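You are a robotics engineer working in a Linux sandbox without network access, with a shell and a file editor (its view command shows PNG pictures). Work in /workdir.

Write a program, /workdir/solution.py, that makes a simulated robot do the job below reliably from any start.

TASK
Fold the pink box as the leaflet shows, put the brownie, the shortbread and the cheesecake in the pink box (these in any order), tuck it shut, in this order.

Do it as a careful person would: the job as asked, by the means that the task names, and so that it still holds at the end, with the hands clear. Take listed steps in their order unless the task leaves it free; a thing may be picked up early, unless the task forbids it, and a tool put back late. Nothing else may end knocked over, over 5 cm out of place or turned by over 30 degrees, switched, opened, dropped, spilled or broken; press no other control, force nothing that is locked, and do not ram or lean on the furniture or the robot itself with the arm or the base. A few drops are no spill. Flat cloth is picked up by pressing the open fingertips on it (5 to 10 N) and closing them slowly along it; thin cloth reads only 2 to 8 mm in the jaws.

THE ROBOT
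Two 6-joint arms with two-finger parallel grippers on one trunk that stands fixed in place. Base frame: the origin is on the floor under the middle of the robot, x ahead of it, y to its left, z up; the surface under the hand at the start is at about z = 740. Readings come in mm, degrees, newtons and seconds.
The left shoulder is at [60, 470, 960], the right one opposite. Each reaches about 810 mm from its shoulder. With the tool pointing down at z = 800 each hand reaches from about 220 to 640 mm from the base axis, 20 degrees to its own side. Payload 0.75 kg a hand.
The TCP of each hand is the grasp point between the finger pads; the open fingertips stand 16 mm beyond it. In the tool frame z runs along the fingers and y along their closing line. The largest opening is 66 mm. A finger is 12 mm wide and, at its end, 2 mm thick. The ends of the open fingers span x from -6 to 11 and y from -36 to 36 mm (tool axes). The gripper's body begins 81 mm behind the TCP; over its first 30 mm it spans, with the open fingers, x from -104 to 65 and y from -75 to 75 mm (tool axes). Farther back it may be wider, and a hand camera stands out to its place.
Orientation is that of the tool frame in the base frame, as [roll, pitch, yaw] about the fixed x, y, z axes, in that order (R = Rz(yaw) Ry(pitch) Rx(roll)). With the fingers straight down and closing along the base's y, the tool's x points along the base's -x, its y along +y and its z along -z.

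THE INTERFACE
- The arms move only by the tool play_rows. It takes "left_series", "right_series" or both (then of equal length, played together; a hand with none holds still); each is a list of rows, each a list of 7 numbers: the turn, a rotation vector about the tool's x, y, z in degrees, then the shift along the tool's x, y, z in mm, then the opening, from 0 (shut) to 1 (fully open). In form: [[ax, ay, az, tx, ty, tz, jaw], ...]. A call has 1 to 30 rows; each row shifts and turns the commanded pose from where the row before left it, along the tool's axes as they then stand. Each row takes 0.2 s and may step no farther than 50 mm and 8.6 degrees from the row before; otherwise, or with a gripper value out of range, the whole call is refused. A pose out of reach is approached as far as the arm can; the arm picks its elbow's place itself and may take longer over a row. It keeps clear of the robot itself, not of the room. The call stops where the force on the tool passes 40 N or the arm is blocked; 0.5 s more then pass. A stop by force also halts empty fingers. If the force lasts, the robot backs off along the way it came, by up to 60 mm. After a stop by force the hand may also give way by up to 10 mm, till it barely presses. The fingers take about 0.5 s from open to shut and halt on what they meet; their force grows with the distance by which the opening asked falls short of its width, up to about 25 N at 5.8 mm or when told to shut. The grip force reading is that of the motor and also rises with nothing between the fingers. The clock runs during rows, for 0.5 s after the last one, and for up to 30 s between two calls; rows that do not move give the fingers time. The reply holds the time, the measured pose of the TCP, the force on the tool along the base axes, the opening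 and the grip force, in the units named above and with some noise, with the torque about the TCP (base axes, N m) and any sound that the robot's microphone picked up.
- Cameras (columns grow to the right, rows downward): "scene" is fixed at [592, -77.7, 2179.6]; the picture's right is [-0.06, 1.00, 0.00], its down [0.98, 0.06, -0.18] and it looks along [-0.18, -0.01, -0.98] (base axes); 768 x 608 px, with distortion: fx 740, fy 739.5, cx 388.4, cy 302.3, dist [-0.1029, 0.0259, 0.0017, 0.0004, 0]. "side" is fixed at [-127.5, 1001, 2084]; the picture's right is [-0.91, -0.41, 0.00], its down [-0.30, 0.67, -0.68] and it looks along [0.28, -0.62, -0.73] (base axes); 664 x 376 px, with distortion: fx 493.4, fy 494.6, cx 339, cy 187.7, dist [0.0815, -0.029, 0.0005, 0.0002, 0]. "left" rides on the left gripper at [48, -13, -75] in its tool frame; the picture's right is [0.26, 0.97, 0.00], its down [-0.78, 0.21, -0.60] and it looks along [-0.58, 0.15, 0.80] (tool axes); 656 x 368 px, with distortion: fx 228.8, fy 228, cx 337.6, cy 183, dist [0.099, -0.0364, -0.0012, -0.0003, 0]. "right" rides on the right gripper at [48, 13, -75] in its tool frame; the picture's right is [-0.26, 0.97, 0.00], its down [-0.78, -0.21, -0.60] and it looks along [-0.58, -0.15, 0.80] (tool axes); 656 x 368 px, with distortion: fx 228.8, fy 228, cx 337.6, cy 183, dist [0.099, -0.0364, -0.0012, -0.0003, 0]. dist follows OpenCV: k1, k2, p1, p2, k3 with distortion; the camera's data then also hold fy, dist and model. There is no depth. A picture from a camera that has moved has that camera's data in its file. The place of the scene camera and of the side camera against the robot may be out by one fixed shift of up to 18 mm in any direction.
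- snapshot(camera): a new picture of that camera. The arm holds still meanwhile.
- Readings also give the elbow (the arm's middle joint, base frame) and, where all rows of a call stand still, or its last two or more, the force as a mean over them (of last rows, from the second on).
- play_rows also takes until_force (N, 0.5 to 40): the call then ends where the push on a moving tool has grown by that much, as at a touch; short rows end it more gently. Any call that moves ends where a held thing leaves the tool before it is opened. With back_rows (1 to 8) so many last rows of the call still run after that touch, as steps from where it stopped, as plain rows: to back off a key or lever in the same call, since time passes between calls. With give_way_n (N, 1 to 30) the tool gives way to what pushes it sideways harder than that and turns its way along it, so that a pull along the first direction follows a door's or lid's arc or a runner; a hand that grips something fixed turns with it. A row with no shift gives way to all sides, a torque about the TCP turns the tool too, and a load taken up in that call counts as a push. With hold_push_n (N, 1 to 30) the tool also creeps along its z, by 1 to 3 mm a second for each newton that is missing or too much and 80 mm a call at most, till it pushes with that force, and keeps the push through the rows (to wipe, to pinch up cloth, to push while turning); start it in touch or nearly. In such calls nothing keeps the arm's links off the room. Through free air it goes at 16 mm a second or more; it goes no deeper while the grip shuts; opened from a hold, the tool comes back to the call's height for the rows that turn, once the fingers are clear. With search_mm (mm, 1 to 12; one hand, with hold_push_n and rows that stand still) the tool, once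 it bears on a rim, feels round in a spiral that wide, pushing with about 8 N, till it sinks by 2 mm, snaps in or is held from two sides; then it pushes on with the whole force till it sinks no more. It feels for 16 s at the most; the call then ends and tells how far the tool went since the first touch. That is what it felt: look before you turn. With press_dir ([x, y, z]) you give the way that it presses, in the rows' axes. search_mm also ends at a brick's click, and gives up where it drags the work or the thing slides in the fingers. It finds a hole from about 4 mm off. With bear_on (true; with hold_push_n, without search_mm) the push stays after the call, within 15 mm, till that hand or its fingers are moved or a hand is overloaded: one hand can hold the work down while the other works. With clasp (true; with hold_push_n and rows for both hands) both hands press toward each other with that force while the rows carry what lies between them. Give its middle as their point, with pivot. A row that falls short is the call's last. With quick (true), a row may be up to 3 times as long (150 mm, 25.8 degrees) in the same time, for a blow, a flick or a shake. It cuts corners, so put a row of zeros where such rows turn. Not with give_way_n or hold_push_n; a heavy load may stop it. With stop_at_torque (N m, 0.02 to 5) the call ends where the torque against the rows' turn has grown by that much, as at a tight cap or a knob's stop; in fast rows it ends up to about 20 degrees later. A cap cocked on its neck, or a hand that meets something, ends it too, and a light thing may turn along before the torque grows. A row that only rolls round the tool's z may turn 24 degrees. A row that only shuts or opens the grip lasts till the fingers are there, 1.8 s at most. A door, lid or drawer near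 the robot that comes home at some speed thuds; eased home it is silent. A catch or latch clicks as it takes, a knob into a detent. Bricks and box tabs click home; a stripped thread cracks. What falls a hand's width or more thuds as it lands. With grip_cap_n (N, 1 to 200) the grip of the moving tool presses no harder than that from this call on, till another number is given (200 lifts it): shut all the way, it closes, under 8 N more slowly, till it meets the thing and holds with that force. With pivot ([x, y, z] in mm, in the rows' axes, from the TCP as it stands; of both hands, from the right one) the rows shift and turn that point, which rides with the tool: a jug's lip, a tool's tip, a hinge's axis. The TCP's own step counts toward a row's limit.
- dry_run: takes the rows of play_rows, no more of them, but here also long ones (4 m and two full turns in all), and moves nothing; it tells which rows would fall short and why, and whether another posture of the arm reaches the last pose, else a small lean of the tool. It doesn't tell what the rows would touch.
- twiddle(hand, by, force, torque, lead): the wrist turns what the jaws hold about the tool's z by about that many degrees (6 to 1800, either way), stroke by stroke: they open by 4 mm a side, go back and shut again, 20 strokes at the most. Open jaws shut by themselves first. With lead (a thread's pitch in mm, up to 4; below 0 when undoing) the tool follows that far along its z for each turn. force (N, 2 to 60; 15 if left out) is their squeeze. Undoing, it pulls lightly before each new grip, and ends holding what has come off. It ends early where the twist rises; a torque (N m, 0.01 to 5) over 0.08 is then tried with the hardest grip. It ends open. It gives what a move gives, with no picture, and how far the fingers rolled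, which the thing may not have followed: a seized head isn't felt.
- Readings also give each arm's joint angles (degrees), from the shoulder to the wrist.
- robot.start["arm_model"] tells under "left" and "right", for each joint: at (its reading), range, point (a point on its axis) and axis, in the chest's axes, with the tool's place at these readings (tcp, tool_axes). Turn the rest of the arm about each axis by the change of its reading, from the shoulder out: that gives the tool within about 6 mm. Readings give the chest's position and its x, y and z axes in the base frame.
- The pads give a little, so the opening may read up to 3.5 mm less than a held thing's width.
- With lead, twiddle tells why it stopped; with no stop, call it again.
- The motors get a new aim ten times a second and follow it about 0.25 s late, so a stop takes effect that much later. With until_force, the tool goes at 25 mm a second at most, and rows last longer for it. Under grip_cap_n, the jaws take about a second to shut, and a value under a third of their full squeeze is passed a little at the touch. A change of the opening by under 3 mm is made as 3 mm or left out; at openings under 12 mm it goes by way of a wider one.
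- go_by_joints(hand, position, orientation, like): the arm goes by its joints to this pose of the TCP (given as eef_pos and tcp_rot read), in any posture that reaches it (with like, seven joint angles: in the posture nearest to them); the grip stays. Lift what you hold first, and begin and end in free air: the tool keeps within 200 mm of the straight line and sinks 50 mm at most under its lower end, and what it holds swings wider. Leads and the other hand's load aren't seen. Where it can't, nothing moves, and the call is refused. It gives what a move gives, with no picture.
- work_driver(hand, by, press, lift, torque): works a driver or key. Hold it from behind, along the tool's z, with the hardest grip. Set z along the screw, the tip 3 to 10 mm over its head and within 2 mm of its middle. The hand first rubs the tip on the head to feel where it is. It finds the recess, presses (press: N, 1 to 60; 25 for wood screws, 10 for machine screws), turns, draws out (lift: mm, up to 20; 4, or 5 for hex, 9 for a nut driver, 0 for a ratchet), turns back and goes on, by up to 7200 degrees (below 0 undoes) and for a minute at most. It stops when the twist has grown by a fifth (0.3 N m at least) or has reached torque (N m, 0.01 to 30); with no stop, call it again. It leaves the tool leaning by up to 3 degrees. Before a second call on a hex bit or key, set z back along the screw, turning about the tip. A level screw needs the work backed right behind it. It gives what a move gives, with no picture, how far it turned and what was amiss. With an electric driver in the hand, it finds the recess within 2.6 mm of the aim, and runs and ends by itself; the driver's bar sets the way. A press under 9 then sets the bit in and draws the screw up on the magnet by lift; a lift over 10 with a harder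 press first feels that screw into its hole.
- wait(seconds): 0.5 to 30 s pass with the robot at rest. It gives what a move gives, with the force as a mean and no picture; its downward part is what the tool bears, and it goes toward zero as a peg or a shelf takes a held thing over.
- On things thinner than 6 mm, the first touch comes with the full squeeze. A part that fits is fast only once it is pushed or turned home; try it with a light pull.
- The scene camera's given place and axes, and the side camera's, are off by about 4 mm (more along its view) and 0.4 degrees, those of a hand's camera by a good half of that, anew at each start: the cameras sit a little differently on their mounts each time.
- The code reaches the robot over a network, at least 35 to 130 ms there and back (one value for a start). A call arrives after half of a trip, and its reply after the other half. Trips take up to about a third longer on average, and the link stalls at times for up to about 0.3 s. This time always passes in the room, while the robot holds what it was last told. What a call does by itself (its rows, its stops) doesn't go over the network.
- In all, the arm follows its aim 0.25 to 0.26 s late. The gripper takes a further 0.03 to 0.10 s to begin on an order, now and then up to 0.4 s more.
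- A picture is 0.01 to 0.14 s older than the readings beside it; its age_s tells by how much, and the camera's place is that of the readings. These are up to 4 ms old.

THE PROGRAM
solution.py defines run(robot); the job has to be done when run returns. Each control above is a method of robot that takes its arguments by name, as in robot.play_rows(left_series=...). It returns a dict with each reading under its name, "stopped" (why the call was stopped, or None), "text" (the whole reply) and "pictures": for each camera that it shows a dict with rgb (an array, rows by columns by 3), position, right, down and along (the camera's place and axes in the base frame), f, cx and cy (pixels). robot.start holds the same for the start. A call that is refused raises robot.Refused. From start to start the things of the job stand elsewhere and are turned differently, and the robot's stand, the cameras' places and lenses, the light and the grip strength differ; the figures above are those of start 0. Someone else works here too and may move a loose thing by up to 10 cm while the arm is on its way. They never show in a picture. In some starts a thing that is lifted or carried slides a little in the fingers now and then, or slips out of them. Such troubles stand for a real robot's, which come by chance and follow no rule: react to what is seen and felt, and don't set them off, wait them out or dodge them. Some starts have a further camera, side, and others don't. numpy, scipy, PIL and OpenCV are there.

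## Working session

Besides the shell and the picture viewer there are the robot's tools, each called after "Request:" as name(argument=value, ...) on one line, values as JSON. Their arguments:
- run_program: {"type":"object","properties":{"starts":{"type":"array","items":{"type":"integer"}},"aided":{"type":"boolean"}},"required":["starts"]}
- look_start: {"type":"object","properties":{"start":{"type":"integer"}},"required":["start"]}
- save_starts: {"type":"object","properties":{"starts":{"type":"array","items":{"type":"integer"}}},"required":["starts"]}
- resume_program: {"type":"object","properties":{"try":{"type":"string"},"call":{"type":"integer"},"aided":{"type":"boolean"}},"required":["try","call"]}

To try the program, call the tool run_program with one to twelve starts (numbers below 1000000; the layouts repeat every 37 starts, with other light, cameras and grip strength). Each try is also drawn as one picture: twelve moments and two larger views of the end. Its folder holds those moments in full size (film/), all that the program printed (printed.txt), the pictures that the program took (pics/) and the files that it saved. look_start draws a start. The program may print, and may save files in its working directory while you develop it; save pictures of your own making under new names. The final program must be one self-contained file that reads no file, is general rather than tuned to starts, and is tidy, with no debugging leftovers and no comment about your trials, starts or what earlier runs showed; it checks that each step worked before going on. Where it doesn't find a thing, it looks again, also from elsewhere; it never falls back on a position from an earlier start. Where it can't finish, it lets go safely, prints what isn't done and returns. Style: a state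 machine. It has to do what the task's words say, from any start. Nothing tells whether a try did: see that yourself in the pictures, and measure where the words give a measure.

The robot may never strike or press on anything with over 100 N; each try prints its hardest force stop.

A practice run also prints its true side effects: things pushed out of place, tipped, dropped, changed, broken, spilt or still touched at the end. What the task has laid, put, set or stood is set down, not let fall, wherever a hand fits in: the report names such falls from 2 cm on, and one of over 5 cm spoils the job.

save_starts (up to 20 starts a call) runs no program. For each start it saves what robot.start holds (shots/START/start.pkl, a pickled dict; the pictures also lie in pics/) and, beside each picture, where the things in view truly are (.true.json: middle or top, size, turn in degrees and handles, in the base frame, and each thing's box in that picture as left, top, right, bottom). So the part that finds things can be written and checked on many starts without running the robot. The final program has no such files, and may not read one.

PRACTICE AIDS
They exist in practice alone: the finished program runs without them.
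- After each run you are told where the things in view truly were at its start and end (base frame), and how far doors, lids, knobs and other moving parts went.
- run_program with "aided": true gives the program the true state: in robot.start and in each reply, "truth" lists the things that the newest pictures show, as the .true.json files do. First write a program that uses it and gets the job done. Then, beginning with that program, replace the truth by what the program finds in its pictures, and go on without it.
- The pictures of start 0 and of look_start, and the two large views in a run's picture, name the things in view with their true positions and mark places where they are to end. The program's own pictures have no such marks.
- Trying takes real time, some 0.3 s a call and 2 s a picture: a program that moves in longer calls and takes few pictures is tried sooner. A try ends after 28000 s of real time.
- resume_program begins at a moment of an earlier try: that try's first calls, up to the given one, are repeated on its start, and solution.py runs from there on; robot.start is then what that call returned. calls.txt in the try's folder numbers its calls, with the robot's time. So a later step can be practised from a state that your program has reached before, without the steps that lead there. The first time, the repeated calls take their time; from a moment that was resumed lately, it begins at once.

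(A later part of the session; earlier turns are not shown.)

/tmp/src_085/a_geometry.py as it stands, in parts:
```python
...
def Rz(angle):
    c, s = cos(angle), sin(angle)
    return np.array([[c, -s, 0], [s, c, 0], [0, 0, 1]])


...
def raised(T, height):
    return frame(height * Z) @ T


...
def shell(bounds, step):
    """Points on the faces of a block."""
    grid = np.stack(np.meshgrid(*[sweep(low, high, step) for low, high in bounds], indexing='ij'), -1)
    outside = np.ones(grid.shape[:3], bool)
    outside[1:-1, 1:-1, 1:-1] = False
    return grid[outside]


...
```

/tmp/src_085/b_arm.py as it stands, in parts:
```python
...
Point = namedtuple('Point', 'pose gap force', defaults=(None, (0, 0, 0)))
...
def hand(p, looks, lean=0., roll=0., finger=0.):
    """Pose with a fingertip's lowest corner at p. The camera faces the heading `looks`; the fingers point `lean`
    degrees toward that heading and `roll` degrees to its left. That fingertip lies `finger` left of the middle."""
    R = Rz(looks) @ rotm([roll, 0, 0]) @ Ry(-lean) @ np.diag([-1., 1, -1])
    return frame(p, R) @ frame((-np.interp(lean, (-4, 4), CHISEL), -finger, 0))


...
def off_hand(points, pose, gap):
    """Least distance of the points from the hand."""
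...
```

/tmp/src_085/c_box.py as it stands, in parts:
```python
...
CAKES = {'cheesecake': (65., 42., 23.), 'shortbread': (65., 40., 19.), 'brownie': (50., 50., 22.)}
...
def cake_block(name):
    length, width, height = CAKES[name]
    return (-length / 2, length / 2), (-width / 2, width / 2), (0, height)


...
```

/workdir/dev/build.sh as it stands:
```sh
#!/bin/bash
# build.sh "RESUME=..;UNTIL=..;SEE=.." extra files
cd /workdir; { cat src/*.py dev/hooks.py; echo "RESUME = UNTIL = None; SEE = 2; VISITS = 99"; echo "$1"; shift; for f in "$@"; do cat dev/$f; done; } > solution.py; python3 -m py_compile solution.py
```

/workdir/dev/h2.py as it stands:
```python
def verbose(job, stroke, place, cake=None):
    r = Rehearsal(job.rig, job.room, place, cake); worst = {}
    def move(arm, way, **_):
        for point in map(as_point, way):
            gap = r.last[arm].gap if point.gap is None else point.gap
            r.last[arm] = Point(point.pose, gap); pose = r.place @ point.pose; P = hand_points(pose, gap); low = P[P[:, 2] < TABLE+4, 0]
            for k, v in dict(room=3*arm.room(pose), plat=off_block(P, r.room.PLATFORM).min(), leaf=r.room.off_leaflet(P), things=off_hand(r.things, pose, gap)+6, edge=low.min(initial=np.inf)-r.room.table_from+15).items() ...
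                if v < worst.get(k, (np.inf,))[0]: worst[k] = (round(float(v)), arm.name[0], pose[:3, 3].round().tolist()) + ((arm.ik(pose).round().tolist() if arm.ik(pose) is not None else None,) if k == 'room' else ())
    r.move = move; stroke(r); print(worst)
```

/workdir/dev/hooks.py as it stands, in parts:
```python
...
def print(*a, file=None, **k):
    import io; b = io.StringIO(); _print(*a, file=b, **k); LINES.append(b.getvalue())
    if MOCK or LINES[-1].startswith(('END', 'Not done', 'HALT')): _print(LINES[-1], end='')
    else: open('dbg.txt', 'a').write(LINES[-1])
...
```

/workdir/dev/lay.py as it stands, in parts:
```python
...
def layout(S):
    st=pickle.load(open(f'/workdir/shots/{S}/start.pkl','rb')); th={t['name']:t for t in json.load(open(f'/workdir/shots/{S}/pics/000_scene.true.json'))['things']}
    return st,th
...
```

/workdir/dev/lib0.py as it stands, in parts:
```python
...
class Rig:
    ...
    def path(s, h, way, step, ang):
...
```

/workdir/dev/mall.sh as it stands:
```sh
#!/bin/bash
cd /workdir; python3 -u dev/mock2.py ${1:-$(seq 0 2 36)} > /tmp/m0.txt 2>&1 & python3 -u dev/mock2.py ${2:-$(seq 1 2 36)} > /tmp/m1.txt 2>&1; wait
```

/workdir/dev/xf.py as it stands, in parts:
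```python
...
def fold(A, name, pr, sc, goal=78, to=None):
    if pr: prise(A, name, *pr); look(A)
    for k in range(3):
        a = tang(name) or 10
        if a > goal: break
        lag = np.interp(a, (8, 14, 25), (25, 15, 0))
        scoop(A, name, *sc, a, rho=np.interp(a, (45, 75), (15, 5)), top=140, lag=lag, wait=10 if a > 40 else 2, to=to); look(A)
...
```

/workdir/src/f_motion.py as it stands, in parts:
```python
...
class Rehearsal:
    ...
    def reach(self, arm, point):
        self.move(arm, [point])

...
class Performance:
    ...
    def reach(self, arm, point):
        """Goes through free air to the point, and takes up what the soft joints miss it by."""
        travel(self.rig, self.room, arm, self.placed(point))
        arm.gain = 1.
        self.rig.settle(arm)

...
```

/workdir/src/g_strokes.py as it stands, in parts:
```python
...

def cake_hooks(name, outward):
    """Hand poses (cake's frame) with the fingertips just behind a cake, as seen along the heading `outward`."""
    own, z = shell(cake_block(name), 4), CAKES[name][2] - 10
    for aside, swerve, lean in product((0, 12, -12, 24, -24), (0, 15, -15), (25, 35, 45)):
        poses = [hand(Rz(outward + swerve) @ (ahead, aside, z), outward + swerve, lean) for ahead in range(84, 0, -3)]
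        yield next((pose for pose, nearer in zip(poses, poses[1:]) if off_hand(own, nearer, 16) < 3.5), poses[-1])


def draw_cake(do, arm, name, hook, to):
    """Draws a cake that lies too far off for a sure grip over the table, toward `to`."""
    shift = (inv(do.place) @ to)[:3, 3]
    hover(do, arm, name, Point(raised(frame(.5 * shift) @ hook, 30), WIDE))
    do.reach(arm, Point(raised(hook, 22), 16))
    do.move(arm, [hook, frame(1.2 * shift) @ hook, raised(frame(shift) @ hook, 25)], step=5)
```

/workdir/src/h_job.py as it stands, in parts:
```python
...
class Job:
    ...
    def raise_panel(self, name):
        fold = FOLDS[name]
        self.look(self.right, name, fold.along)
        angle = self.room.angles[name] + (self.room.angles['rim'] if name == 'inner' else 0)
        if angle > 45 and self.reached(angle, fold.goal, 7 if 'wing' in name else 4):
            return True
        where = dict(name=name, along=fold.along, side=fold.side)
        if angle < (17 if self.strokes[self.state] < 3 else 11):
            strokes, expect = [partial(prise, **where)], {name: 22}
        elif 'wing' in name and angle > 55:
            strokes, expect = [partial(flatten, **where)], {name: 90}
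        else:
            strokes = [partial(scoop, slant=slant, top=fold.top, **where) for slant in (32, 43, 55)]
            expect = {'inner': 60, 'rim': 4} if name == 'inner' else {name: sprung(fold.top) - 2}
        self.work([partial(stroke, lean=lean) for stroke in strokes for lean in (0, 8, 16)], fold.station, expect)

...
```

```bash
cd /workdir; cat dev/lay.py dev/mk.py; cat dev/mock2.py; python3 - <<'E'
import sys; sys.path.insert(0,'dev')
from lay import layout
import numpy as np
for s in (15,6,16,13,17,3):
    print(s, layout(s))
E
```

```text
import sys,json,os; sys.path.insert(0,'/workdir/dev'); from lg import *
def layout(S):
    st=pickle.load(open(f'/workdir/shots/{S}/start.pkl','rb')); th={t['name']:t for t in json.load(open(f'/workdir/shots/{S}/pics/000_scene.true.json'))['things']}
    return st,th
if __name__=='__main__':
  for S in range(37):
    st,th=layout(S); b=th['pink box']; lf=find_leaflet(View(st['pictures']['scene'])); r=Room(); r.leaflet=lf; B=on_table(*b['centre'][:2],b['yaw']-90)
    print(S,place_of(B).round(),lf and (place_of(lf[0]).round(),round(lf[1])),'off %.0f'%r.off_leaflet(apply(B,card_points(r.angles))),[n for n in th if not n.startswith('pink') and n not in CAKES and 'leaflet' not in n])
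import re,sys
for f in sys.argv[1:]:
    for blk in open(f).read().split('#### start ')[1:]:
        L=blk.split('\n'); out=[]
        for l in L[1:]:
            m=re.match(r'\s*> \d+ \d+s (\w+) (.*)margin (.*)',l)
            if m:
                t=re.search(r'\[(.*)\]',m.group(2)); n=m.group(1) if m.group(1)!='steadied' else m.group(2).split()[0]
                out.append(n[:5]+(('('+','.join(t.group(1).replace('.',' ').split())+')') if t and n in('drag','carry') else '')+m.group(3))
            elif l.startswith(('Trouble','Not done','END crash','Traceback')): out.append('**'+l[:110])
            elif l.startswith('Done'): out.append('|')
        print(L[0],' '.join(out).replace('| |','|'))
"""Kinematic stand-in: arms follow exactly, strokes leave what was expected."""
import sys,pickle,runpy,json,os,time
import numpy as np
from scipy.spatial.transform import Rotation as Ro
def go(S):
    st=pickle.load(open(f'/workdir/shots/{S}/start.pkl','rb')); st.pop('truth',None)
    things={t['name']:t for t in json.load(open(f'/workdir/shots/{S}/pics/000_scene.true.json'))['things']}
    G={'__name__':'sol'}; exec(compile(open('/workdir/solution.py').read(),'solution.py','exec'),G)
    class M:
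        Refused=RuntimeError; mock=1
        def __init__(s):
            s.T={}; s.w={}; s.t=0
            for h in ('left','right'):
                T=np.eye(4); T[:3,3]=st[h+'_eef_pos']; T[:3,:3]=Ro.from_euler('xyz',st[h+'_tcp_rot'],degrees=True).as_matrix(); s.T[h]=T; s.w[h]=66
            s.start=dict(st); s.start.update(s.rd())
        def rd(s):
            r=dict(stopped=None,text='heard: click' if 0 else '',time_s=s.t,pictures=st['pictures'])
            for h in s.T: r.update({h+'_eef_pos':s.T[h][:3,3].tolist(),h+'_tcp_rot':Ro.from_matrix(s.T[h][:3,:3]).as_euler('xyz',degrees=True).tolist(),h+'_grip_width':max(s.w[h],40 if getattr(s,'cap',0)==3 else 8),h+'_force':[0,0,0],h+'_ft_torque':[0,0,0],h+'_joint angles':[0]*7,h+'_gripper_force':0})
            return r
        def play_rows(s,**k):
            n=0; s.cap=k.get('grip_cap_n',getattr(s,'cap',0))
            for h in s.T:
                for r in k.get(h+'_series',[]):
                    assert np.linalg.norm(r[:3])<=8.6 and np.linalg.norm(r[3:6])<=50
                    D=np.eye(4); D[:3,:3]=Ro.from_rotvec(np.radians(r[:3])).as_matrix(); D[:3,3]=r[3:6]; s.T[h]=s.T[h]@D; s.w[h]=66*r[6]
                n=max(n,len(k.get(h+'_series',[])))
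            assert 0<n<=30; s.t+=.6+.2*n
            return s.rd()
        def snapshot(s,camera): return s.rd()
        def wait(s,seconds): s.t+=seconds; return s.rd()
    E=G['Eyes']; ot=G['on_table']
    def obs(self,views,name): self.room.angles.update(self.room.expected); self.room.expected={}; return True
    E.observe=obs
    E.find_cake=lambda self,name,was=None: ot(*things[name]['centre'][:2],things[name]['yaw'])
    G['find_cake']=lambda view,name,*a,**k: G['JOB'][0].room.cakes[name]
    G['sight_blank']=lambda view,box:(view,np.linalg.inv(view.pose)@box,np.eye(6)*.01)
    G['_find_cake']=lambda view,name,*a,**k: None
    _lock=G['lock_front']
    def lock_front(do):
        _lock(do)
        if hasattr(do,'rig'): G['press_rim'](do,45); do.rig.clicks=2
    G['lock_front']=lock_front
    G['MOCK']=True; G['save']=lambda *a:None; G['RESUME']=None; G['packed']=lambda p:None
    os.makedirs('/tmp/mock',exist_ok=True); os.chdir('/tmp/mock'); G['run'](M())
for S in sys.argv[1:]: print('#### start',S); go(S)
15 ({'stopped': None, 'text': 'time_s: 0.0\nleft_eef_pos: [342.2, 87.0, 1019.0]\nleft_tcp_rot: [179.0, -0.9, 179.8]\nleft_force: [-0.1, -0.5, -0.2]\nleft_ft_torque: [0.02, -0.03, -0.04]\nleft_grip_width: 65.9\nleft_gripper_force: 0.1\nleft_joint angles: [53.6, 25.0, 0.0, 62.7, 0.1, 93.7, 53.3]\nleft_elbow: [167.0, 325.0, 1206.9]\nright_eef_pos: [408.9, -256.6, 982.0]\nright_tcp_rot: [-179.3, -0.9, -179.8]\nright_force: [0.6, -0.6, -0.1]\nright_ft_torque: [0.0, 0.01, 0.0]\nright_grip_width: 65.9\nright_gripper_force: 0.0\nright_joint angles: [31.5, 11.6, 0.0, 89.9, -0.1, 79.6, 31.2]\nright_elbow: [161.0, -407.9, 1241.8]\nchest position: [-0.0, -0.1, 960.0]\nchest axes: [[1.0, 0.0, 0.0], [0.0, 1.0, 0.0], [0.0, 0.0, 1.0]]', 'time_s': 0.0, 'left_eef_pos': [342.2, 87.0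, 1019.0], 'left_tcp_rot': [179.0, -0.9, 179.8], 'left_force': [-0.1, -0.5, -0.2], 'left_ft_torque': [0.02, -0.03, -0.04], 'left_grip_width': 65.9, 'left_gripper_force': 0.1, 'left_joint angles': [53.6, 25.0, 0.0, 62.7, 0.1, 93.7, 53.3], 'left_elbow': [167.0, 325.0, 1206.9], 'right_eef_pos': [408.9, -256.6, 982.0], 'right_tcp_rot': [-179.3, -0.9, -179.8], 'right_force': [0.6, -0.6, -0.1], 'right_ft_torque': [0.0, 0.01, 0.0], 'right_grip_width': 65.9, 'right_gripper_force': 0.0, 'right_joint angles': [31.5, 11.6, 0.0, 89.9, -0.1, 79.6, 31.2], 'right_elbow': [161.0, -407.9, 1241.8], 'chest position': [-0.0, -0.1, 960.0], 'chest axes': [[1.0, 0.0, 0.0], [0.0, 1.0, 0.0], [0.0, 0.0, 1.0]], 'pictures': {'scene': {'position': array([ 293. , -409.9, 1756.5]), 'right': array([ 0.7, -0.7,  0. ]), 'down': array([-0.7, -0.7, -0.3]), 'along': array([ 0.2,  0.2, -0.9]), 'f': 547.7, 'cx': 388.4, 'cy': 302.3, 'fy': 547.3, 'dist': array([-0.1,  0. ,  0. ,  0. ,  0. ]), 'model': 'radial', 'age_s': 0.113, 'rgb': array([[[215, 133,  45],
        [218, 137,  49],
        [220, 139,  49],
        ...,
        [236, 197, 133],
        [235, 195, 132],
        [236, 191, 132]],

       [[214, 133,  46],
        [216, 135,  47],
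        [219, 137,  49],
        ...,
        [233, 196, 132],
        [235, 194, 133],
        [236, 191, 134]],

       [[217, 137,  53],
        [214, 134,  48],
        [215, 136,  49],
        ...,
        [232, 194, 130],
        [234, 195, 134],
        [237, 194, 135]],

       ...,

       [[197, 102,  63],
        [199, 103,  66],
        [199, 101,  67],
        ...,
        [228, 182, 117],
        [229, 183, 118],
        [225, 179, 114]],

       [[197, 101,  62],
        [200, 103,  64],
        [200, 101,  65],
        ...,
        [229, 182, 117],
        [230, 183, 118],
        [227, 180, 116]],

       [[198, 100,  62],
        [202, 104,  62],
        [202, 104,  65],
        ...,
        [229, 182, 116],
        [229, 183, 117],
        [232, 184, 119]]], shape=(608, 768, 3), dtype=uint8)}, 'right': {'position': array([ 363.2, -243.6, 1057.8]), 'right': array([ 0.3,  1. , -0. ]), 'down': array([ 0.8, -0.2,  0.6]), 'along': array([ 0.6, -0.2, -0.8]), 'f': 228.8, 'cx': 337.6, 'cy': 183.0, 'fy': 228.0, 'dist': array([ 0.1, -0. , -0. , -0. ,  0. ]), 'model': 'radial', 'age_s': 0.102, 'rgb': array([[[123,  95,  61],
        [122,  92,  60],
        [126,  95,  63],
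        ...,
        [111,  66,  32],
        [110,  67,  33],
        [108,  66,  33]],

       [[124,  94,  62],
        [125,  94,  63],
        [125,  94,  62],
        ...,
        [112,  68,  34],
        [113,  70,  36],
        [112,  69,  35]],

       [[121,  90,  59],
        [121,  92,  60],
        [123,  92,  60],
        ...,
        [111,  68,  34],
        [112,  69,  35],
        [111,  68,  36]],

       ...,

       [[ 50,  45,  36],
        [ 51,  45,  38],
        [ 52,  45,  39],
        ...,
        [ 33,  26,  19],
        [ 32,  26,  17],
        [ 30,  24,  15]],

       [[ 52,  48,  39],
        [ 51,  46,  38],
        [ 50,  45,  37],
        ...,
        [ 33,  25,  17],
        [ 32,  25,  16],
        [ 32,  27,  18]],

       [[ 52,  47,  38],
        [ 50,  45,  37],
        [ 52,  45,  38],
        ...,
        [ 31,  24,  16],
        [ 31,  22,  15],
        [ 33,  25,  17]]], shape=(368, 656, 3), dtype=uint8)}, 'left': {'position': array([ 294.8,   72.9, 1094. ]), 'right': array([-0.3,  1. ,  0. ]), 'down': array([0.8, 0.2, 0.6]), 'along': array([ 0.6,  0.2, -0.8]), 'f': 228.8, 'cx': 337.6, 'cy': 183.0, 'fy': 228.0, 'dist': array([ 0.1, -0. , -0. , -0. ,  0. ]), 'model': 'radial', 'age_s': 0.126, 'rgb': array([[[205, 140, 131],
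        [205, 141, 132],
        [206, 142, 134],
        ...,
        [186,  88,  48],
        [186,  90,  49],
        [187,  90,  51]],

       [[203, 138, 129],
        [205, 141, 132],
        [207, 143, 135],
        ...,
        [188,  90,  48],
        [188,  90,  49],
        [187,  90,  50]],

       [[202, 138, 129],
        [204, 140, 132],
        [207, 143, 135],
        ...,
        [189,  89,  48],
        [188,  89,  48],
        [187,  89,  49]],

       ...,

       [[ 38,  27,  16],
        [ 38,  28,  16],
        [ 38,  28,  16],
        ...,
        [ 35,  28,  20],
        [ 43,  36,  28],
        [ 60,  52,  44]],

       [[ 39,  29,  17],
        [ 37,  27,  15],
        [ 37,  27,  16],
        ...,
        [ 35,  28,  20],
        [ 37,  31,  22],
        [ 46,  39,  30]],

       [[ 39,  28,  17],
        [ 38,  27,  16],
        [ 38,  27,  16],
        ...,
        [ 35,  28,  20],
        [ 35,  28,  19],
        [ 39,  31,  22]]], shape=(368, 656, 3), dtype=uint8)}, 'side': {'position': array([ 266.2,  319.4, 1599.7]), 'right': array([-0.9, -0.4,  0. ]), 'down': array([-0.3,  0.7, -0.6]), 'along': array([ 0.2, -0.5, -0.8]), 'f': 433.4, 'cx': 339.0, 'cy': 187.7, 'fy': 434.4, 'dist': array([ 0.1, -0. ,  0. ,  0. ,  0. ]), 'model': 'radial', 'age_s': 0.096, 'rgb': array([[[193, 161, 111],
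        [191, 160, 111],
        [191, 160, 111],
        ...,
        [ 53,  50,  46],
        [ 55,  52,  47],
        [ 55,  50,  45]],

       [[192, 161, 112],
        [193, 161, 113],
        [192, 161, 112],
        ...,
        [ 53,  49,  45],
        [ 54,  50,  45],
        [ 53,  49,  44]],

       [[191, 159, 110],
        [192, 160, 111],
        [192, 160, 111],
        ...,
        [ 53,  49,  45],
        [ 54,  50,  45],
        [ 53,  49,  44]],

       ...,

       [[ 65,  30,   5],
        [ 68,  33,   8],
        [ 70,  33,   8],
        ...,
        [ 48,  44,  39],
        [ 47,  42,  38],
        [ 49,  44,  39]],

       [[ 77,  43,  16],
        [ 70,  35,   9],
        [ 68,  32,   7],
        ...,
        [ 47,  43,  38],
        [ 46,  42,  37],
        [ 47,  43,  39]],

       [[ 91,  56,  30],
        [ 76,  41,  15],
        [ 67,  31,   6],
        ...,
        [ 48,  43,  39],
        [ 47,  43,  38],
        [ 47,  44,  39]]], shape=(376, 664, 3), dtype=uint8)}}, 'arm_model': {'left': {'at': [53.57, 24.99, 0.0, 62.74, 0.12, 93.66, 53.33], 'range': [[-175.0, 175.0], [-104.0, 70.0], [0.0, 0.0], [2.0, 178.0], [-175.0, 175.0], [-105.0, 126.0], [-175.0, 175.0]], 'point': [[60.0, 470.0, -48.0], [60.0, 470.0, 0.0], [60.0, 470.0, 0.0], [167.3, 324.6, 246.8], [286.0, 163.8, 254.7], [345.3, 83.4, 258.7], [343.7, 85.3, 153.9]], 'axis': [[0.0, 0.0, -1.0], [0.8046, 0.5939, 0.0], [0.0, 0.0, 0.0], [0.8046, 0.5939, 0.0], [-0.5934, 0.8039, -0.0397], [0.8046, 0.5938, -0.0021], [0.0161, -0.0182, 0.9997]], 'slides': [False, False, False, False, False, False, False], 'tcp': [342.2, 87.1, 59.0], 'tool_axes': [[-0.9999, 0.0033, 0.0153], [0.0035, 0.9998, 0.0181], [-0.0153, 0.0182, -0.9997]]}, 'right': {'at': [31.46, 11.64, 0.0, 89.9, -0.07, 79.62, 31.2], 'range':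 [[-175.0, 175.0], [-104.0, 70.0], [0.0, 0.0], [2.0, 178.0], [-175.0, 175.0], [-105.0, 126.0], [-175.0, 175.0]], 'point': [[60.0, -470.0, -48.1], [60.0, -470.0, 0.0], [60.0, -470.0, 0.0], [161.4, -408.0, 281.8], [328.5, -305.7, 241.8], [412.1, -254.5, 221.8], [410.4, -255.7, 117.1]], 'axis': [[0.0, 0.0, 1.0], [-0.522, 0.853, 0.0], [0.0, 0.0, 0.0], [-0.522, 0.853, 0.0], [0.8357, 0.5114, -0.2001], [-0.5222, 0.8528, -0.0012], [-0.0166, -0.0116, -0.9998]], 'slides': [False, False, False, False, False, False, False], 'tcp': [408.8, -256.8, 22.1], 'tool_axes': [[-0.9999, -0.004, 0.0159], [-0.0042, 0.9999, -0.0115], [-0.0158, -0.0115, -0.9998]]}}}, {'pink box': {'name': 'pink box', 'centre': [431.0, -188.0, 741.0], 'size': [183.0, 193.0, 3.0], 'yaw': -178.0, 'tilt': 0, 'foot_top_z': [740.0, 743.0], 'box': [285, 286, 425, 413]}, 'brownie': {'name': 'brownie', 'centre': [577.0, 93.0, 751.0], 'size': [50.0, 50.0, 22.0], 'yaw': -35.0, 'tilt': 0, 'foot_top_z': [740.0, 762.0], 'box': [295, 196, 323, 226]}, 'pink box inside': {'name': 'pink box inside', 'top': [431.0, -190.0, 743.0], 'size': [156.0, 156.0], 'yaw': -178.0}, 'shortbread': {'name': 'shortbread', 'centre': [484.0, 121.0, 749.0], 'size': [65.0, 40.0, 19.0], 'yaw': -127.0, 'tilt': 0, 'foot_top_z': [740.0, 759.0], 'box': [256, 215, 279, 249]}, 'cheesecake': {'name': 'cheesecake', 'centre': [659.0, 113.0, 751.0], 'size': [65.0, 42.0, 23.0], 'yaw': 102.0, 'tilt': 0, 'foot_top_z': [740.0, 763.0], 'box': [313, 164, 350, 197]}, 'pink box back wall': {'name': 'pink box back wall', 'centre': [435.0, -310.0, 741.0], 'moves': 'turns', 'axis': [-1.0, -0.03, 0.0], 'pivot': [434.0, -285.0, 741.0], 'now': -0.0, 'shut_open': [90.0, 0.0], 'box': [364, 350, 446, 441]}, 'pink box right back ear': {'name': 'pink box right back ear', 'centre':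 [318.0, -314.0, 741.0], 'handles': [[323.0, -335.0, 741.0]], 'moves': 'turns', 'axis': [-1.0, -0.03, 0.0], 'pivot': [317.0, -285.0, 741.0], 'now': 0.0, 'shut_open': [90.0, 0.0], 'box': [354, 428, 381, 459]}, 'pink box right side': {'name': 'pink box right side', 'centre': [314.0, -192.0, 741.0], 'moves': 'turns', 'axis': [-0.03, 1.0, 0.0], 'pivot': [340.0, -191.0, 741.0], 'now': 0.0, 'shut_open': [90.0, 0.0], 'box': [268, 354, 325, 419]}, 'pink box left back ear': {'name': 'pink box left back ear', 'centre': [552.0, -306.0, 741.0], 'handles': [[543.0, -328.0, 741.0]], 'moves': 'turns', 'axis': [-1.0, -0.03, 0.0], 'pivot': [552.0, -278.0, 741.0], 'now': 0.0, 'shut_open': [90.0, 0.0], 'box': [425, 331, 460, 369]}, 'pink box left side': {'name': 'pink box left side', 'centre': [548.0, -185.0, 741.0], 'moves': 'turns', 'axis': [0.03, -1.0, 0.0], 'pivot': [523.0, -185.0, 741.0], 'now': 0.0, 'shut_open': [90.0, 0.0], 'box': [353, 270, 441, 349]}, 'pink box lid': {'name': 'pink box lid', 'centre': [439.0, -427.0, 741.0], 'moves': 'turns', 'axis': [-1.0, -0.03, 0.0], 'pivot': [436.0, -336.0, 741.0], 'now': 0.0, 'shut_open': [90.0, 0.0], 'box': [382, 369, 520, 510]}, 'pink box inner wall': {'name': 'pink box inner wall', 'centre': [426.0, -9.0, 741.0], 'handles': [[425.0, 8.0, 741.0]], 'moves': 'turns', 'axis': [1.0, 0.03, 0.0], 'pivot': [426.0, -34.0, 741.0], 'now': 0.0, 'shut_open': [90.0, 0.0], 'box': [250, 256, 329, 332]}, 'pink box front wall': {'name': 'pink box front wall', 'centre': [427.0, -66.0, 741.0], 'moves': 'turns', 'axis': [1.0, 0.03, 0.0], 'pivot': [428.0, -92.0, 741.0], 'now': -0.0, 'shut_open': [90.0, 0.0], 'box': [267, 271, 351, 354]}, 'pink box right lid wing': {'name': 'pink box right lid wing', 'centre': [332.0, -434.0, 741.0], 'handles': [[317.0, -446.0,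 741.0]], 'moves': 'turns', 'axis': [-0.03, 1.0, 0.0], 'pivot': [352.0, -430.0, 741.0], 'now': 0.0, 'shut_open': [90.0, 0.0], 'box': [381, 441, 456, 519]}, 'pink box wall top': {'name': 'pink box wall top', 'centre': [427.0, -37.0, 741.0], 'moves': 'turns', 'axis': [1.0, 0.03, 0.0], 'pivot': [427.0, -41.0, 741.0], 'now': -0.0, 'shut_open': [90.0, 0.0], 'box': [266, 270, 332, 335]}, 'pink box right front ear': {'name': 'pink box right front ear', 'centre': [311.0, -69.0, 741.0], 'handles': [[314.0, -47.0, 741.0]], 'moves': 'turns', 'axis': [1.0, 0.03, 0.0], 'pivot': [311.0, -99.0, 741.0], 'now': -0.0, 'shut_open': [90.0, 0.0], 'box': [251, 336, 285, 373]}})
< truncated lines 259-1030 >
...0], 'now': -0.0, 'shut_open': [90.0, 0.0], 'box': [389, 238, 480, 253]}, 'pink box right side': {'name': 'pink box right side', 'centre': [342.0, -59.0, 741.0], 'moves': 'turns', 'axis': [0.6, 0.8, 0.0], 'pivot': [363.0, -75.0, 741.0], 'now': 0.0, 'shut_open': [90.0, 0.0], 'box': [366, 281, 406, 378]}, 'pink box front wall': {'name': 'pink box front wall', 'centre': [509.0, -32.0, 741.0], 'moves': 'turns', 'axis': [0.8, -0.6, 0.0], 'pivot': [494.0, -52.0, 741.0], 'now': -0.0, 'shut_open': [90.0, 0.0], 'box': [388, 240, 486, 273]}, 'pink box right back ear': {'name': 'pink box right back ear', 'centre': [269.0, -157.0, 741.0], 'handles': [[260.0, -177.0, 741.0]], 'moves': 'turns', 'axis': [-0.8, 0.6, 0.0], 'pivot': [286.0, -134.0, 741.0], 'now': 0.0, 'shut_open': [90.0, 0.0], 'box': [381, 378, 409, 411]}, 'pink box back wall': {'name': 'pink box back wall', 'centre': [363.0, -227.0, 741.0], 'moves': 'turns', 'axis': [-0.8, 0.6, 0.0], 'pivot': [378.0, -207.0, 741.0], 'now': -0.0, 'shut_open': [90.0, 0.0], 'box': [406, 365, 509, 407]}, 'pink box right lid wing': {'name': 'pink box right lid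 wing', 'centre': [205.0, -260.0, 741.0], 'handles': [[186.0, -260.0, 741.0]], 'moves': 'turns', 'axis': [0.6, 0.8, 0.0], 'pivot': [223.0, -269.0, 741.0], 'now': 0.0, 'shut_open': [90.0, 0.0], 'box': [396, 410, 426, 502]}, 'pink box lid': {'name': 'pink box lid', 'centre': [293.0, -321.0, 741.0], 'moves': 'turns', 'axis': [-0.8, 0.6, 0.0], 'pivot': [348.0, -248.0, 741.0], 'now': 0.0, 'shut_open': [90.0, 0.0], 'box': [412, 394, 524, 508]}, 'pink box left front ear': {'name': 'pink box left front ear', 'centre': [603.0, -102.0, 741.0], 'handles': [[609.0, -77.0, 741.0]], 'moves': 'turns', 'axis': [0.8, -0.6, 0.0], 'pivot': [586.0, -125.0, 741.0], 'now': -0.0, 'shut_open': [90.0, 0.0], 'box': [483, 235, 511, 268]}, 'pink box left side': {'name': 'pink box left side', 'centre': [530.0, -200.0, 741.0], 'moves': 'turns', 'axis': [-0.6, -0.8, 0.0], 'pivot': [509.0, -184.0, 741.0], 'now': 0.0, 'shut_open': [90.0, 0.0], 'box': [487, 264, 530, 364]}})
3 ({'stopped': None, 'text': 'time_s: 0.0\nleft_eef_pos: [345.9, 66.7, 984.7]\nleft_tcp_rot: [178.9, -0.9, 179.7]\nleft_force: [0.2, 0.5, 0.1]\nleft_ft_torque: [-0.01, -0.02, 0.0]\nleft_grip_width: 66.1\nleft_gripper_force: 0.1\nleft_joint angles: [54.7, 29.5, 0.0, 62.0, 0.1, 90.0, 54.3]\nleft_elbow: [175.0, 307.1, 1191.9]\nright_eef_pos: [318.3, -319.9, 1047.2]\nright_tcp_rot: [-179.6, -0.9, -179.9]\nright_force: [-0.2, 0.4, 0.3]\nright_ft_torque: [-0.01, 0.05, 0.01]\nright_grip_width: 66.1\nright_gripper_force: 0.0\nright_joint angles: [30.1, -10.7, 0.0, 104.3, 0.1, 87.4, 29.9]\nright_elbow: [62.9, -469.2, 1265.9]\nchest position: [-0.1, 0.0, 960.0]\nchest axes: [[1.0, 0.0, 0.0], [0.0, 1.0, 0.0], [0.0, 0.0, 1.0]]', 'time_s': 0.0, 'left_eef_pos': [345.9, 66.7, 984.7], 'left_tcp_rot': [178.9, -0.9, 179.7], 'left_force': [0.2, 0.5, 0.1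], 'left_ft_torque': [-0.01, -0.02, 0.0], 'left_grip_width': 66.1, 'left_gripper_force': 0.1, 'left_joint angles': [54.7, 29.5, 0.0, 62.0, 0.1, 90.0, 54.3], 'left_elbow': [175.0, 307.1, 1191.9], 'right_eef_pos': [318.3, -319.9, 1047.2], 'right_tcp_rot': [-179.6, -0.9, -179.9], 'right_force': [-0.2, 0.4, 0.3], 'right_ft_torque': [-0.01, 0.05, 0.01], 'right_grip_width': 66.1, 'right_gripper_force': 0.0, 'right_joint angles': [30.1, -10.7, 0.0, 104.3, 0.1, 87.4, 29.9], 'right_elbow': [62.9, -469.2, 1265.9], 'chest position': [-0.1, 0.0, 960.0], 'chest axes': [[1.0, 0.0, 0.0], [0.0, 1.0, 0.0], [0.0, 0.0, 1.0]], 'pictures': {'scene': {'position': array([ -64.4, -436.2, 2082.6]), 'right': array([ 0.5, -0.9,  0. ]), 'down': array([-0.8, -0.5, -0.4]), 'along': array([ 0.3,  0.2, -0.9]), 'f': 740.0, 'cx': 388.4, 'cy': 302.3, 'fy': 739.5, 'dist': array([-0.1,  0. ,  0. ,  0. ,  0. ]), 'model': 'radial', 'age_s': 0.039, 'rgb': array([[[ 89,  58,  32],
        [ 70,  41,  15],
        [ 69,  41,  15],
        ...,
        [181, 146, 101],
        [178, 142,  99],
        [182, 142,  99]],

       [[ 69,  40,  16],
        [ 68,  39,  15],
        [ 69,  41,  17],
        ...,
        [182, 146, 101],
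        [182, 147, 103],
        [179, 145, 101]],

       [[ 64,  38,  13],
        [ 66,  41,  15],
        [ 66,  40,  17],
        ...,
        [180, 146,  98],
        [181, 146, 100],
        [180, 145,  98]],

       ...,

       [[145,  73,  52],
        [143,  71,  48],
        [141,  70,  46],
        ...,
        [172, 131,  90],
        [169, 131,  88],
        [169, 134,  90]],

       [[147,  76,  54],
        [143,  73,  49],
        [143,  73,  48],
        ...,
        [172, 133,  89],
        [170, 131,  88],
        [173, 135,  90]],

       [[147,  77,  53],
        [143,  72,  48],
        [143,  71,  49],
        ...,
        [169, 131,  87],
        [169, 130,  88],
        [169, 132,  87]]], shape=(608, 768, 3), dtype=uint8)}, 'right': {'position': array([ 272.8, -307.4, 1123. ]), 'right': array([ 0.3,  1. , -0. ]), 'down': array([ 0.8, -0.2,  0.6]), 'along': array([ 0.6, -0.2, -0.8]), 'f': 228.8, 'cx': 337.6, 'cy': 183.0, 'fy': 228.0, 'dist': array([ 0.1, -0. , -0. , -0. ,  0. ]), 'model': 'radial', 'age_s': 0.02, 'rgb': array([[[158, 116,  75],
        [156, 114,  72],
        [155, 113,  71],
        ...,
        [105,  58,  23],
        [105,  58,  23],
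        [103,  56,  22]],

       [[159, 116,  75],
        [156, 115,  74],
        [155, 113,  72],
        ...,
        [108,  59,  24],
        [105,  57,  22],
        [103,  56,  22]],

       [[157, 116,  75],
        [157, 115,  74],
        [156, 114,  73],
        ...,
        [110,  60,  24],
        [106,  58,  23],
        [103,  56,  20]],

       ...,

       [[ 41,  31,  23],
        [ 40,  31,  22],
        [ 40,  30,  21],
        ...,
        [ 28,  20,  11],
        [ 28,  19,  11],
        [ 22,  15,   7]],

       [[ 40,  31,  23],
        [ 40,  31,  22],
        [ 41,  30,  22],
        ...,
        [ 28,  19,  11],
        [ 28,  19,  11],
        [ 27,  19,  10]],

       [[ 38,  29,  21],
        [ 40,  30,  21],
        [ 40,  30,  21],
        ...,
        [ 29,  20,  12],
        [ 29,  19,  11],
        [ 29,  20,  11]]], shape=(368, 656, 3), dtype=uint8)}, 'left': {'position': array([ 298.2,   53.1, 1059.6]), 'right': array([-0.2,  1. ,  0. ]), 'down': array([0.8, 0.2, 0.6]), 'along': array([ 0.6,  0.2, -0.8]), 'f': 228.8, 'cx': 337.6, 'cy': 183.0, 'fy': 228.0, 'dist': array([ 0.1, -0. , -0. , -0. ,  0. ]), 'model': 'radial', 'age_s': 0.036, 'rgb': array([[[158, 105,  98],
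        [154, 101,  94],
        [155, 102,  95],
        ...,
        [158,  75,  39],
        [154,  73,  37],
        [149,  68,  34]],

       [[157, 104,  98],
        [154, 101,  95],
        [154, 101,  95],
        ...,
        [163,  78,  41],
        [159,  75,  38],
        [155,  71,  35]],

       [[155, 103,  96],
        [153, 100,  93],
        [154, 101,  94],
        ...,
        [165,  80,  42],
        [164,  78,  40],
        [161,  76,  37]],

       ...,

       [[ 30,  21,  12],
        [ 31,  22,  12],
        [ 32,  24,  14],
        ...,
        [ 26,  24,  20],
        [ 26,  24,  20],
        [ 28,  25,  22]],

       [[ 31,  21,  13],
        [ 31,  22,  12],
        [ 32,  23,  14],
        ...,
        [ 43,  40,  36],
        [ 47,  43,  40],
        [ 47,  44,  40]],

       [[ 30,  20,  12],
        [ 31,  21,  12],
        [ 31,  22,  13],
        ...,
        [ 47,  43,  39],
        [ 49,  44,  40],
        [ 50,  46,  41]]], shape=(368, 656, 3), dtype=uint8)}, 'side': {'position': array([ -39.4,  599.7, 1724.7]), 'right': array([-0.9, -0.5,  0. ]), 'down': array([-0.3,  0.6, -0.7]), 'along': array([ 0.3, -0.6, -0.7]), 'f': 493.4, 'cx': 339.0, 'cy': 187.7, 'fy': 494.6, 'dist': array([ 0.1, -0. ,  0. ,  0. ,  0. ]), 'model': 'radial', 'age_s': 0.075, 'rgb': array([[[199, 157, 106],
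        [198, 156, 104],
        [199, 156, 106],
        ...,
        [164, 122,  79],
        [164, 124,  79],
        [164, 123,  78]],

       [[198, 158, 106],
        [199, 157, 106],
        [199, 156, 105],
        ...,
        [163, 122,  77],
        [164, 123,  78],
        [165, 124,  79]],

       [[198, 157, 104],
        [199, 158, 106],
        [199, 158, 106],
        ...,
        [163, 123,  79],
        [164, 123,  79],
        [165, 124,  80]],

       ...,

       [[159,  97,  33],
        [158,  95,  31],
        [161,  98,  34],
        ...,
        [126,  47,  13],
        [125,  47,  12],
        [125,  47,  11]],

       [[157,  95,  30],
        [159,  97,  33],
        [161,  99,  36],
        ...,
        [128,  49,  13],
        [127,  48,  12],
        [126,  48,  11]],

       [[158,  97,  33],
        [160,  98,  35],
        [160,  98,  35],
        ...,
        [128,  50,  15],
        [127,  49,  13],
        [126,  47,  11]]], shape=(376, 664, 3), dtype=uint8)}}, 'arm_model': {'left': {'at': [54.66, 29.48, 0.0, 61.99, 0.09, 90.0, 54.25], 'range': [[-175.0, 175.0], [-104.0, 70.0], [0.0, 0.0], [2.0, 178.0], [-175.0, 175.0], [-105.0, 126.0], [-175.0, 175.0]], 'point': [[60.0, 470.0, -48.1], [60.0, 470.0, 0.0], [60.0, 470.0, 0.0], [175.4, 307.3, 231.9], [291.0, 144.2, 226.8], [348.9, 62.7, 224.2], [347.2, 64.8, 119.5]], 'axis': [[0.0, 0.0, -1.0], [0.8157, 0.5785, 0.0], [0.0, 0.0, 0.0], [0.8157, 0.5785, 0.0], [-0.5783, 0.8154, 0.0255], [0.8157, 0.5785, -0.0016], [0.016, -0.0198, 0.9997]], 'slides': [False, False, False, False, False, False, False], 'tcp': [345.8, 66.6, 24.5], 'tool_axes': [[-0.9999, 0.006, 0.0154], [0.0063, 0.9998, 0.0197], [-0.0152, 0.0198, -0.9997]]}, 'right': {'at': [30.12, -10.69, 0.0, 104.3, 0.08, 87.4, 29.93], 'range':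 [[-175.0, 175.0], [-104.0, 70.0], [0.0, 0.0], [2.0, 178.0], [-175.0, 175.0], [-105.0, 126.0], [-175.0, 175.0]], 'point': [[60.0, -470.0, -48.0], [60.0, -470.0, 0.0], [60.0, -470.0, 0.0], [62.5, -468.5, 305.8], [235.1, -368.4, 293.2], [321.5, -318.3, 286.9], [319.8, -319.1, 182.2]], 'axis': [[0.0, 0.0, 1.0], [-0.5019, 0.8649, 0.0], [0.0, 0.0, 0.0], [-0.5019, 0.8649, 0.0], [0.8632, 0.5009, -0.063], [-0.5018, 0.865, 0.0013], [-0.016, -0.0077, -0.9998]], 'slides': [False, False, False, False, False, False, False], 'tcp': [318.4, -319.8, 87.2], 'tool_axes': [[-0.9999, -0.0025, 0.0152], [-0.0026, 1.0, -0.0077], [-0.0152, -0.0077, -0.9999]]}}}, {'pink box': {'name': 'pink box', 'centre': [353.0, -283.0, 741.0], 'size': [183.0, 193.0, 3.0], 'yaw': 177.0, 'tilt': 0, 'foot_top_z': [740.0, 743.0], 'box': [365, 284, 503, 409]}, 'brownie': {'name': 'brownie', 'centre': [332.0, 76.0, 751.0], 'size': [50.0, 50.0, 22.0], 'yaw': 149.0, 'tilt': 0, 'foot_top_z': [740.0, 762.0], 'box': [253, 242, 288, 277]}, 'pink box inside': {'name': 'pink box inside', 'top': [353.0, -285.0, 743.0], 'size': [156.0, 156.0], 'yaw': 177.0}, 'shortbread': {'name': 'shortbread', 'centre': [510.0, 84.0, 749.0], 'size': [65.0, 40.0, 19.0], 'yaw': -118.0, 'tilt': 0, 'foot_top_z': [740.0, 759.0], 'box': [300, 172, 333, 208]}, 'cheesecake': {'name': 'cheesecake', 'centre': [572.0, -79.0, 751.0], 'size': [65.0, 42.0, 23.0], 'yaw': -32.0, 'tilt': 0, 'foot_top_z': [740.0, 763.0], 'box': [382, 185, 420, 219]}, 'pink box inner wall': {'name': 'pink box inner wall', 'centre': [362.0, -104.0, 741.0], 'handles': [[363.0, -87.0, 741.0]], 'moves': 'turns', 'axis': [1.0, -0.05, 0.0], 'pivot': [361.0, -129.0, 741.0], 'now': 0.0, 'shut_open': [90.0, 0.0], 'box': [320, 253, 393, 335]}, 'pink box wall top': {'name': 'pink box wall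 top', 'centre': [361.0, -132.0, 741.0], 'moves': 'turns', 'axis': [1.0, -0.05, 0.0], 'pivot': [361.0, -136.0, 741.0], 'now': -0.0, 'shut_open': [90.0, 0.0], 'box': [341, 264, 395, 337]}, 'pink box back wall': {'name': 'pink box back wall', 'centre': [347.0, -405.0, 741.0], 'moves': 'turns', 'axis': [-1.0, 0.05, 0.0], 'pivot': [348.0, -380.0, 741.0], 'now': -0.0, 'shut_open': [90.0, 0.0], 'box': [452, 330, 527, 410]}, 'pink box right side': {'name': 'pink box right side', 'centre': [236.0, -277.0, 741.0], 'moves': 'turns', 'axis': [0.05, 1.0, 0.0], 'pivot': [262.0, -279.0, 741.0], 'now': 0.0, 'shut_open': [90.0, 0.0], 'box': [350, 353, 450, 431]}, 'pink box right back ear': {'name': 'pink box right back ear', 'centre': [230.0, -399.0, 741.0], 'handles': [[233.0, -421.0, 741.0]], 'moves': 'turns', 'axis': [-1.0, 0.05, 0.0], 'pivot': [231.0, -370.0, 741.0], 'now': 0.0, 'shut_open': [90.0, 0.0], 'box': [436, 409, 454, 437]}, 'pink box front wall': {'name': 'pink box front wall', 'centre': [359.0, -161.0, 741.0], 'moves': 'turns', 'axis': [1.0, -0.05, 0.0], 'pivot': [358.0, -187.0, 741.0], 'now': -0.0, 'shut_open': [90.0, 0.0], 'box': [342, 264, 415, 352]}, 'pink box left side': {'name': 'pink box left side', 'centre': [470.0, -289.0, 741.0], 'moves': 'turns', 'axis': [-0.05, -1.0, 0.0], 'pivot': [445.0, -288.0, 741.0], 'now': 0.0, 'shut_open': [90.0, 0.0], 'box': [481, 291, 516, 329]}, 'pink box right front ear': {'name': 'pink box right front ear', 'centre': [243.0, -155.0, 741.0], 'handles': [[248.0, -132.0, 741.0]], 'moves': 'turns', 'axis': [1.0, -0.05, 0.0], 'pivot': [240.0, -184.0, 741.0], 'now': -0.0, 'shut_open': [90.0, 0.0], 'box': [328, 338, 365, 375]}, 'pink box left back ear': {'name': 'pink box left back ear', 'centre': [464.0, -411.0, 741.0], 'handles': [[453.0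, -432.0, 741.0]], 'moves': 'turns', 'axis': [-1.0, 0.05, 0.0], 'pivot': [466.0, -382.0, 741.0], 'now': 0.0, 'shut_open': [90.0, 0.0], 'box': [502, 310, 538, 345]}, 'pink box left front ear': {'name': 'pink box left front ear', 'centre': [476.0, -167.0, 741.0], 'handles': [[467.0, -144.0, 741.0]], 'moves': 'turns', 'axis': [1.0, -0.05, 0.0], 'pivot': [476.0, -196.0, 741.0], 'now': -0.0, 'shut_open': [90.0, 0.0], 'box': [395, 249, 423, 269]}, 'pink box lid': {'name': 'pink box lid', 'centre': [341.0, -522.0, 741.0], 'moves': 'turns', 'axis': [-1.0, 0.05, 0.0], 'pivot': [346.0, -431.0, 741.0], 'now': 0.0, 'shut_open': [90.0, 0.0], 'box': [490, 346, 611, 480]}})
```

View /workdir/shots/15/pics/000_scene.png

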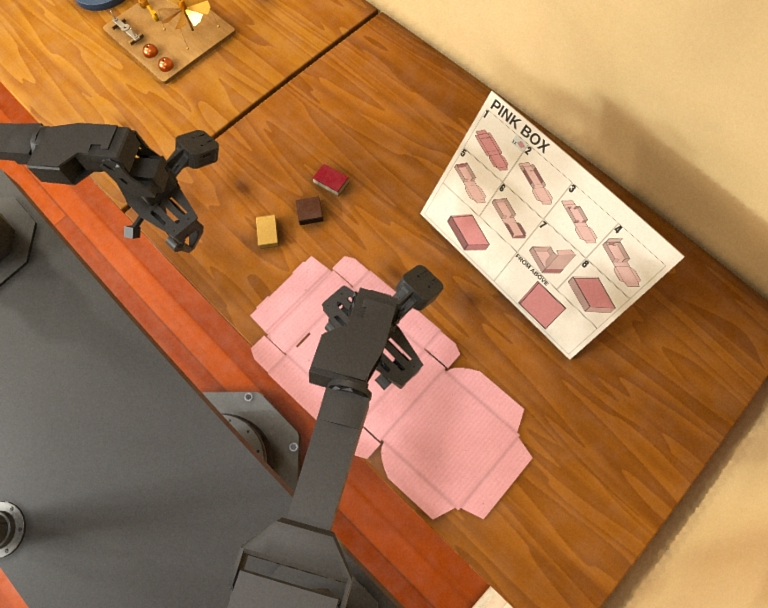

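```bash
cd /workdir; cat > /tmp/e.py <<'E'
import sys; sys.path.insert(0,'/workdir/dev'); from ed import *
cut(G,'def cake_hooks(','def draw_cake(','''def cake_hooks(name, outward):
    """Poses of the shut hand (cake's frame) just behind a cake, as seen along the heading `outward`."""
    own = shell(cake_block(name), 4)
    for deep, lean, swerve, aside in product((11, 7), (30, 40, 50), (0, 15, -15), (0, 10, -10, 20, -20, 28, -28)):
        looks, z = outward + swerve, CAKES[name][2] - deep
        poses = [hand(Rz(looks) @ (ahead, aside, z), looks, lean) for ahead in range(75, -10, -3)]
        yield from [pose for pose, nearer in zip(poses, poses[1:]) if off_hand(own, nearer, 0) < 3.5][:1]


''')
sub(G,"do.reach(arm, Point(raised(hook, 22), 16))","do.reach(arm, Point(raised(hook, 22), 0))")
E
python3 /tmp/e.py; cat > /tmp/t.py <<'E'
import sys,time; sys.path.insert(0,'/workdir/dev')
from stn import *
print([k for k in dir() if k in ('job','scan')])
E
cat dev/stn.py dev/lg.py | head -40
```

```text
import sys; sys.path.insert(0,'/workdir/dev'); from lg import *
exec(open('/workdir/dev/h2.py').read())
class Rb: start=pickle.load(open('/workdir/shots/0/start.pkl','rb')); Refused=RuntimeError
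job=Job(Rb()); job.room.table_from=150; job.room.box=on_table(400,-100,90)
def scan(strokes,xs,ys,turn=90):
    print('     ',*['%4d'%y for y in ys])
    for x in xs: print('%5d'%x,*['%4d'%min(99,min(max(job.rehearse(s,on_table(x,y,turn)).margin for s in alt) for alt in strokes)) for y in ys])
import sys,pickle,numpy as np,glob
G={'__name__':'sol'}; exec(open('/workdir/solution.py').read(),G); globals().update({k:v for k,v in G.items() if k not in('print','__name__')})
def logs(pat,kind):
    for f in sorted(glob.glob(f'/workdir/runs/{pat}/log.pkl')):
        for r in pickle.load(open(f,'rb')):
            if r.get('kind')==kind: r['run']=f.split('/')[-2]; yield r
def img(rec): return cv2.imdecode(rec['pic']['rgb'],1)[...,::-1].copy()
def sheet(ims,cols,out,scale=1):
    ims=[cv2.resize(i,None,fx=scale,fy=scale,interpolation=cv2.INTER_AREA if scale<1 else cv2.INTER_LINEAR) for i in ims]; h,w=max(i.shape[0] for i in ims),max(i.shape[1] for i in ims)
    S=np.zeros((h*-(-len(ims)//cols),w*cols,3),np.uint8)
    for k,i in enumerate(ims): S[k//cols*h:k//cols*h+i.shape[0],k%cols*w:k%cols*w+i.shape[1]]=i
    cv2.imwrite(out,S)
```

```bash
cd /workdir; cat > /tmp/e.py <<'E'
import sys; sys.path.insert(0,'/workdir/dev'); from ed import *
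sub(H,'''        where = dict(name=name, along=fold.along, side=fold.side)
        if angle < (17 if self.strokes[self.state] < 3 else 11):
''','''        where, made = dict(name=name, along=fold.along, side=fold.side), self.strokes[self.state]
        if angle < (20 if made < 3 else 27 if made % 2 else 11):          # a stubborn edge gets both strokes by turns
''')
E
python3 /tmp/e.py; dev/build.sh "SEE=0;UNTIL='lay the blank straight'"; time dev/mall.sh "15 6 13 17 28" "16 3 5 9 29"; python3 dev/mk.py /tmp/m0.txt /tmp/m1.txt
```

```text
15 | move_34 move_15 draw_4 move_18 |
6 | move_33 draw_4 draw_33 move_38 |
13 | move_43 draw_7 move_6 |
17 | move_43 draw_12 move_16 |
28 | draw_19 move_26 |
16 | move_42 draw_10 draw_34 move_48 |
3 | move_7 move_48 draw_11 move_17 move_47 |
5 | draw_38 |
9 | move_47 draw_34 |
29 | move_6 draw_36 move_45 |
real	0m21.764s
user	0m41.477s
sys	0m0.633s
```

```bash
cd /workdir; dev/build.sh "SEE=2"; rm -rf /tmp/src_088; cp -r src /tmp/src_088
```

```text
(no output)
```

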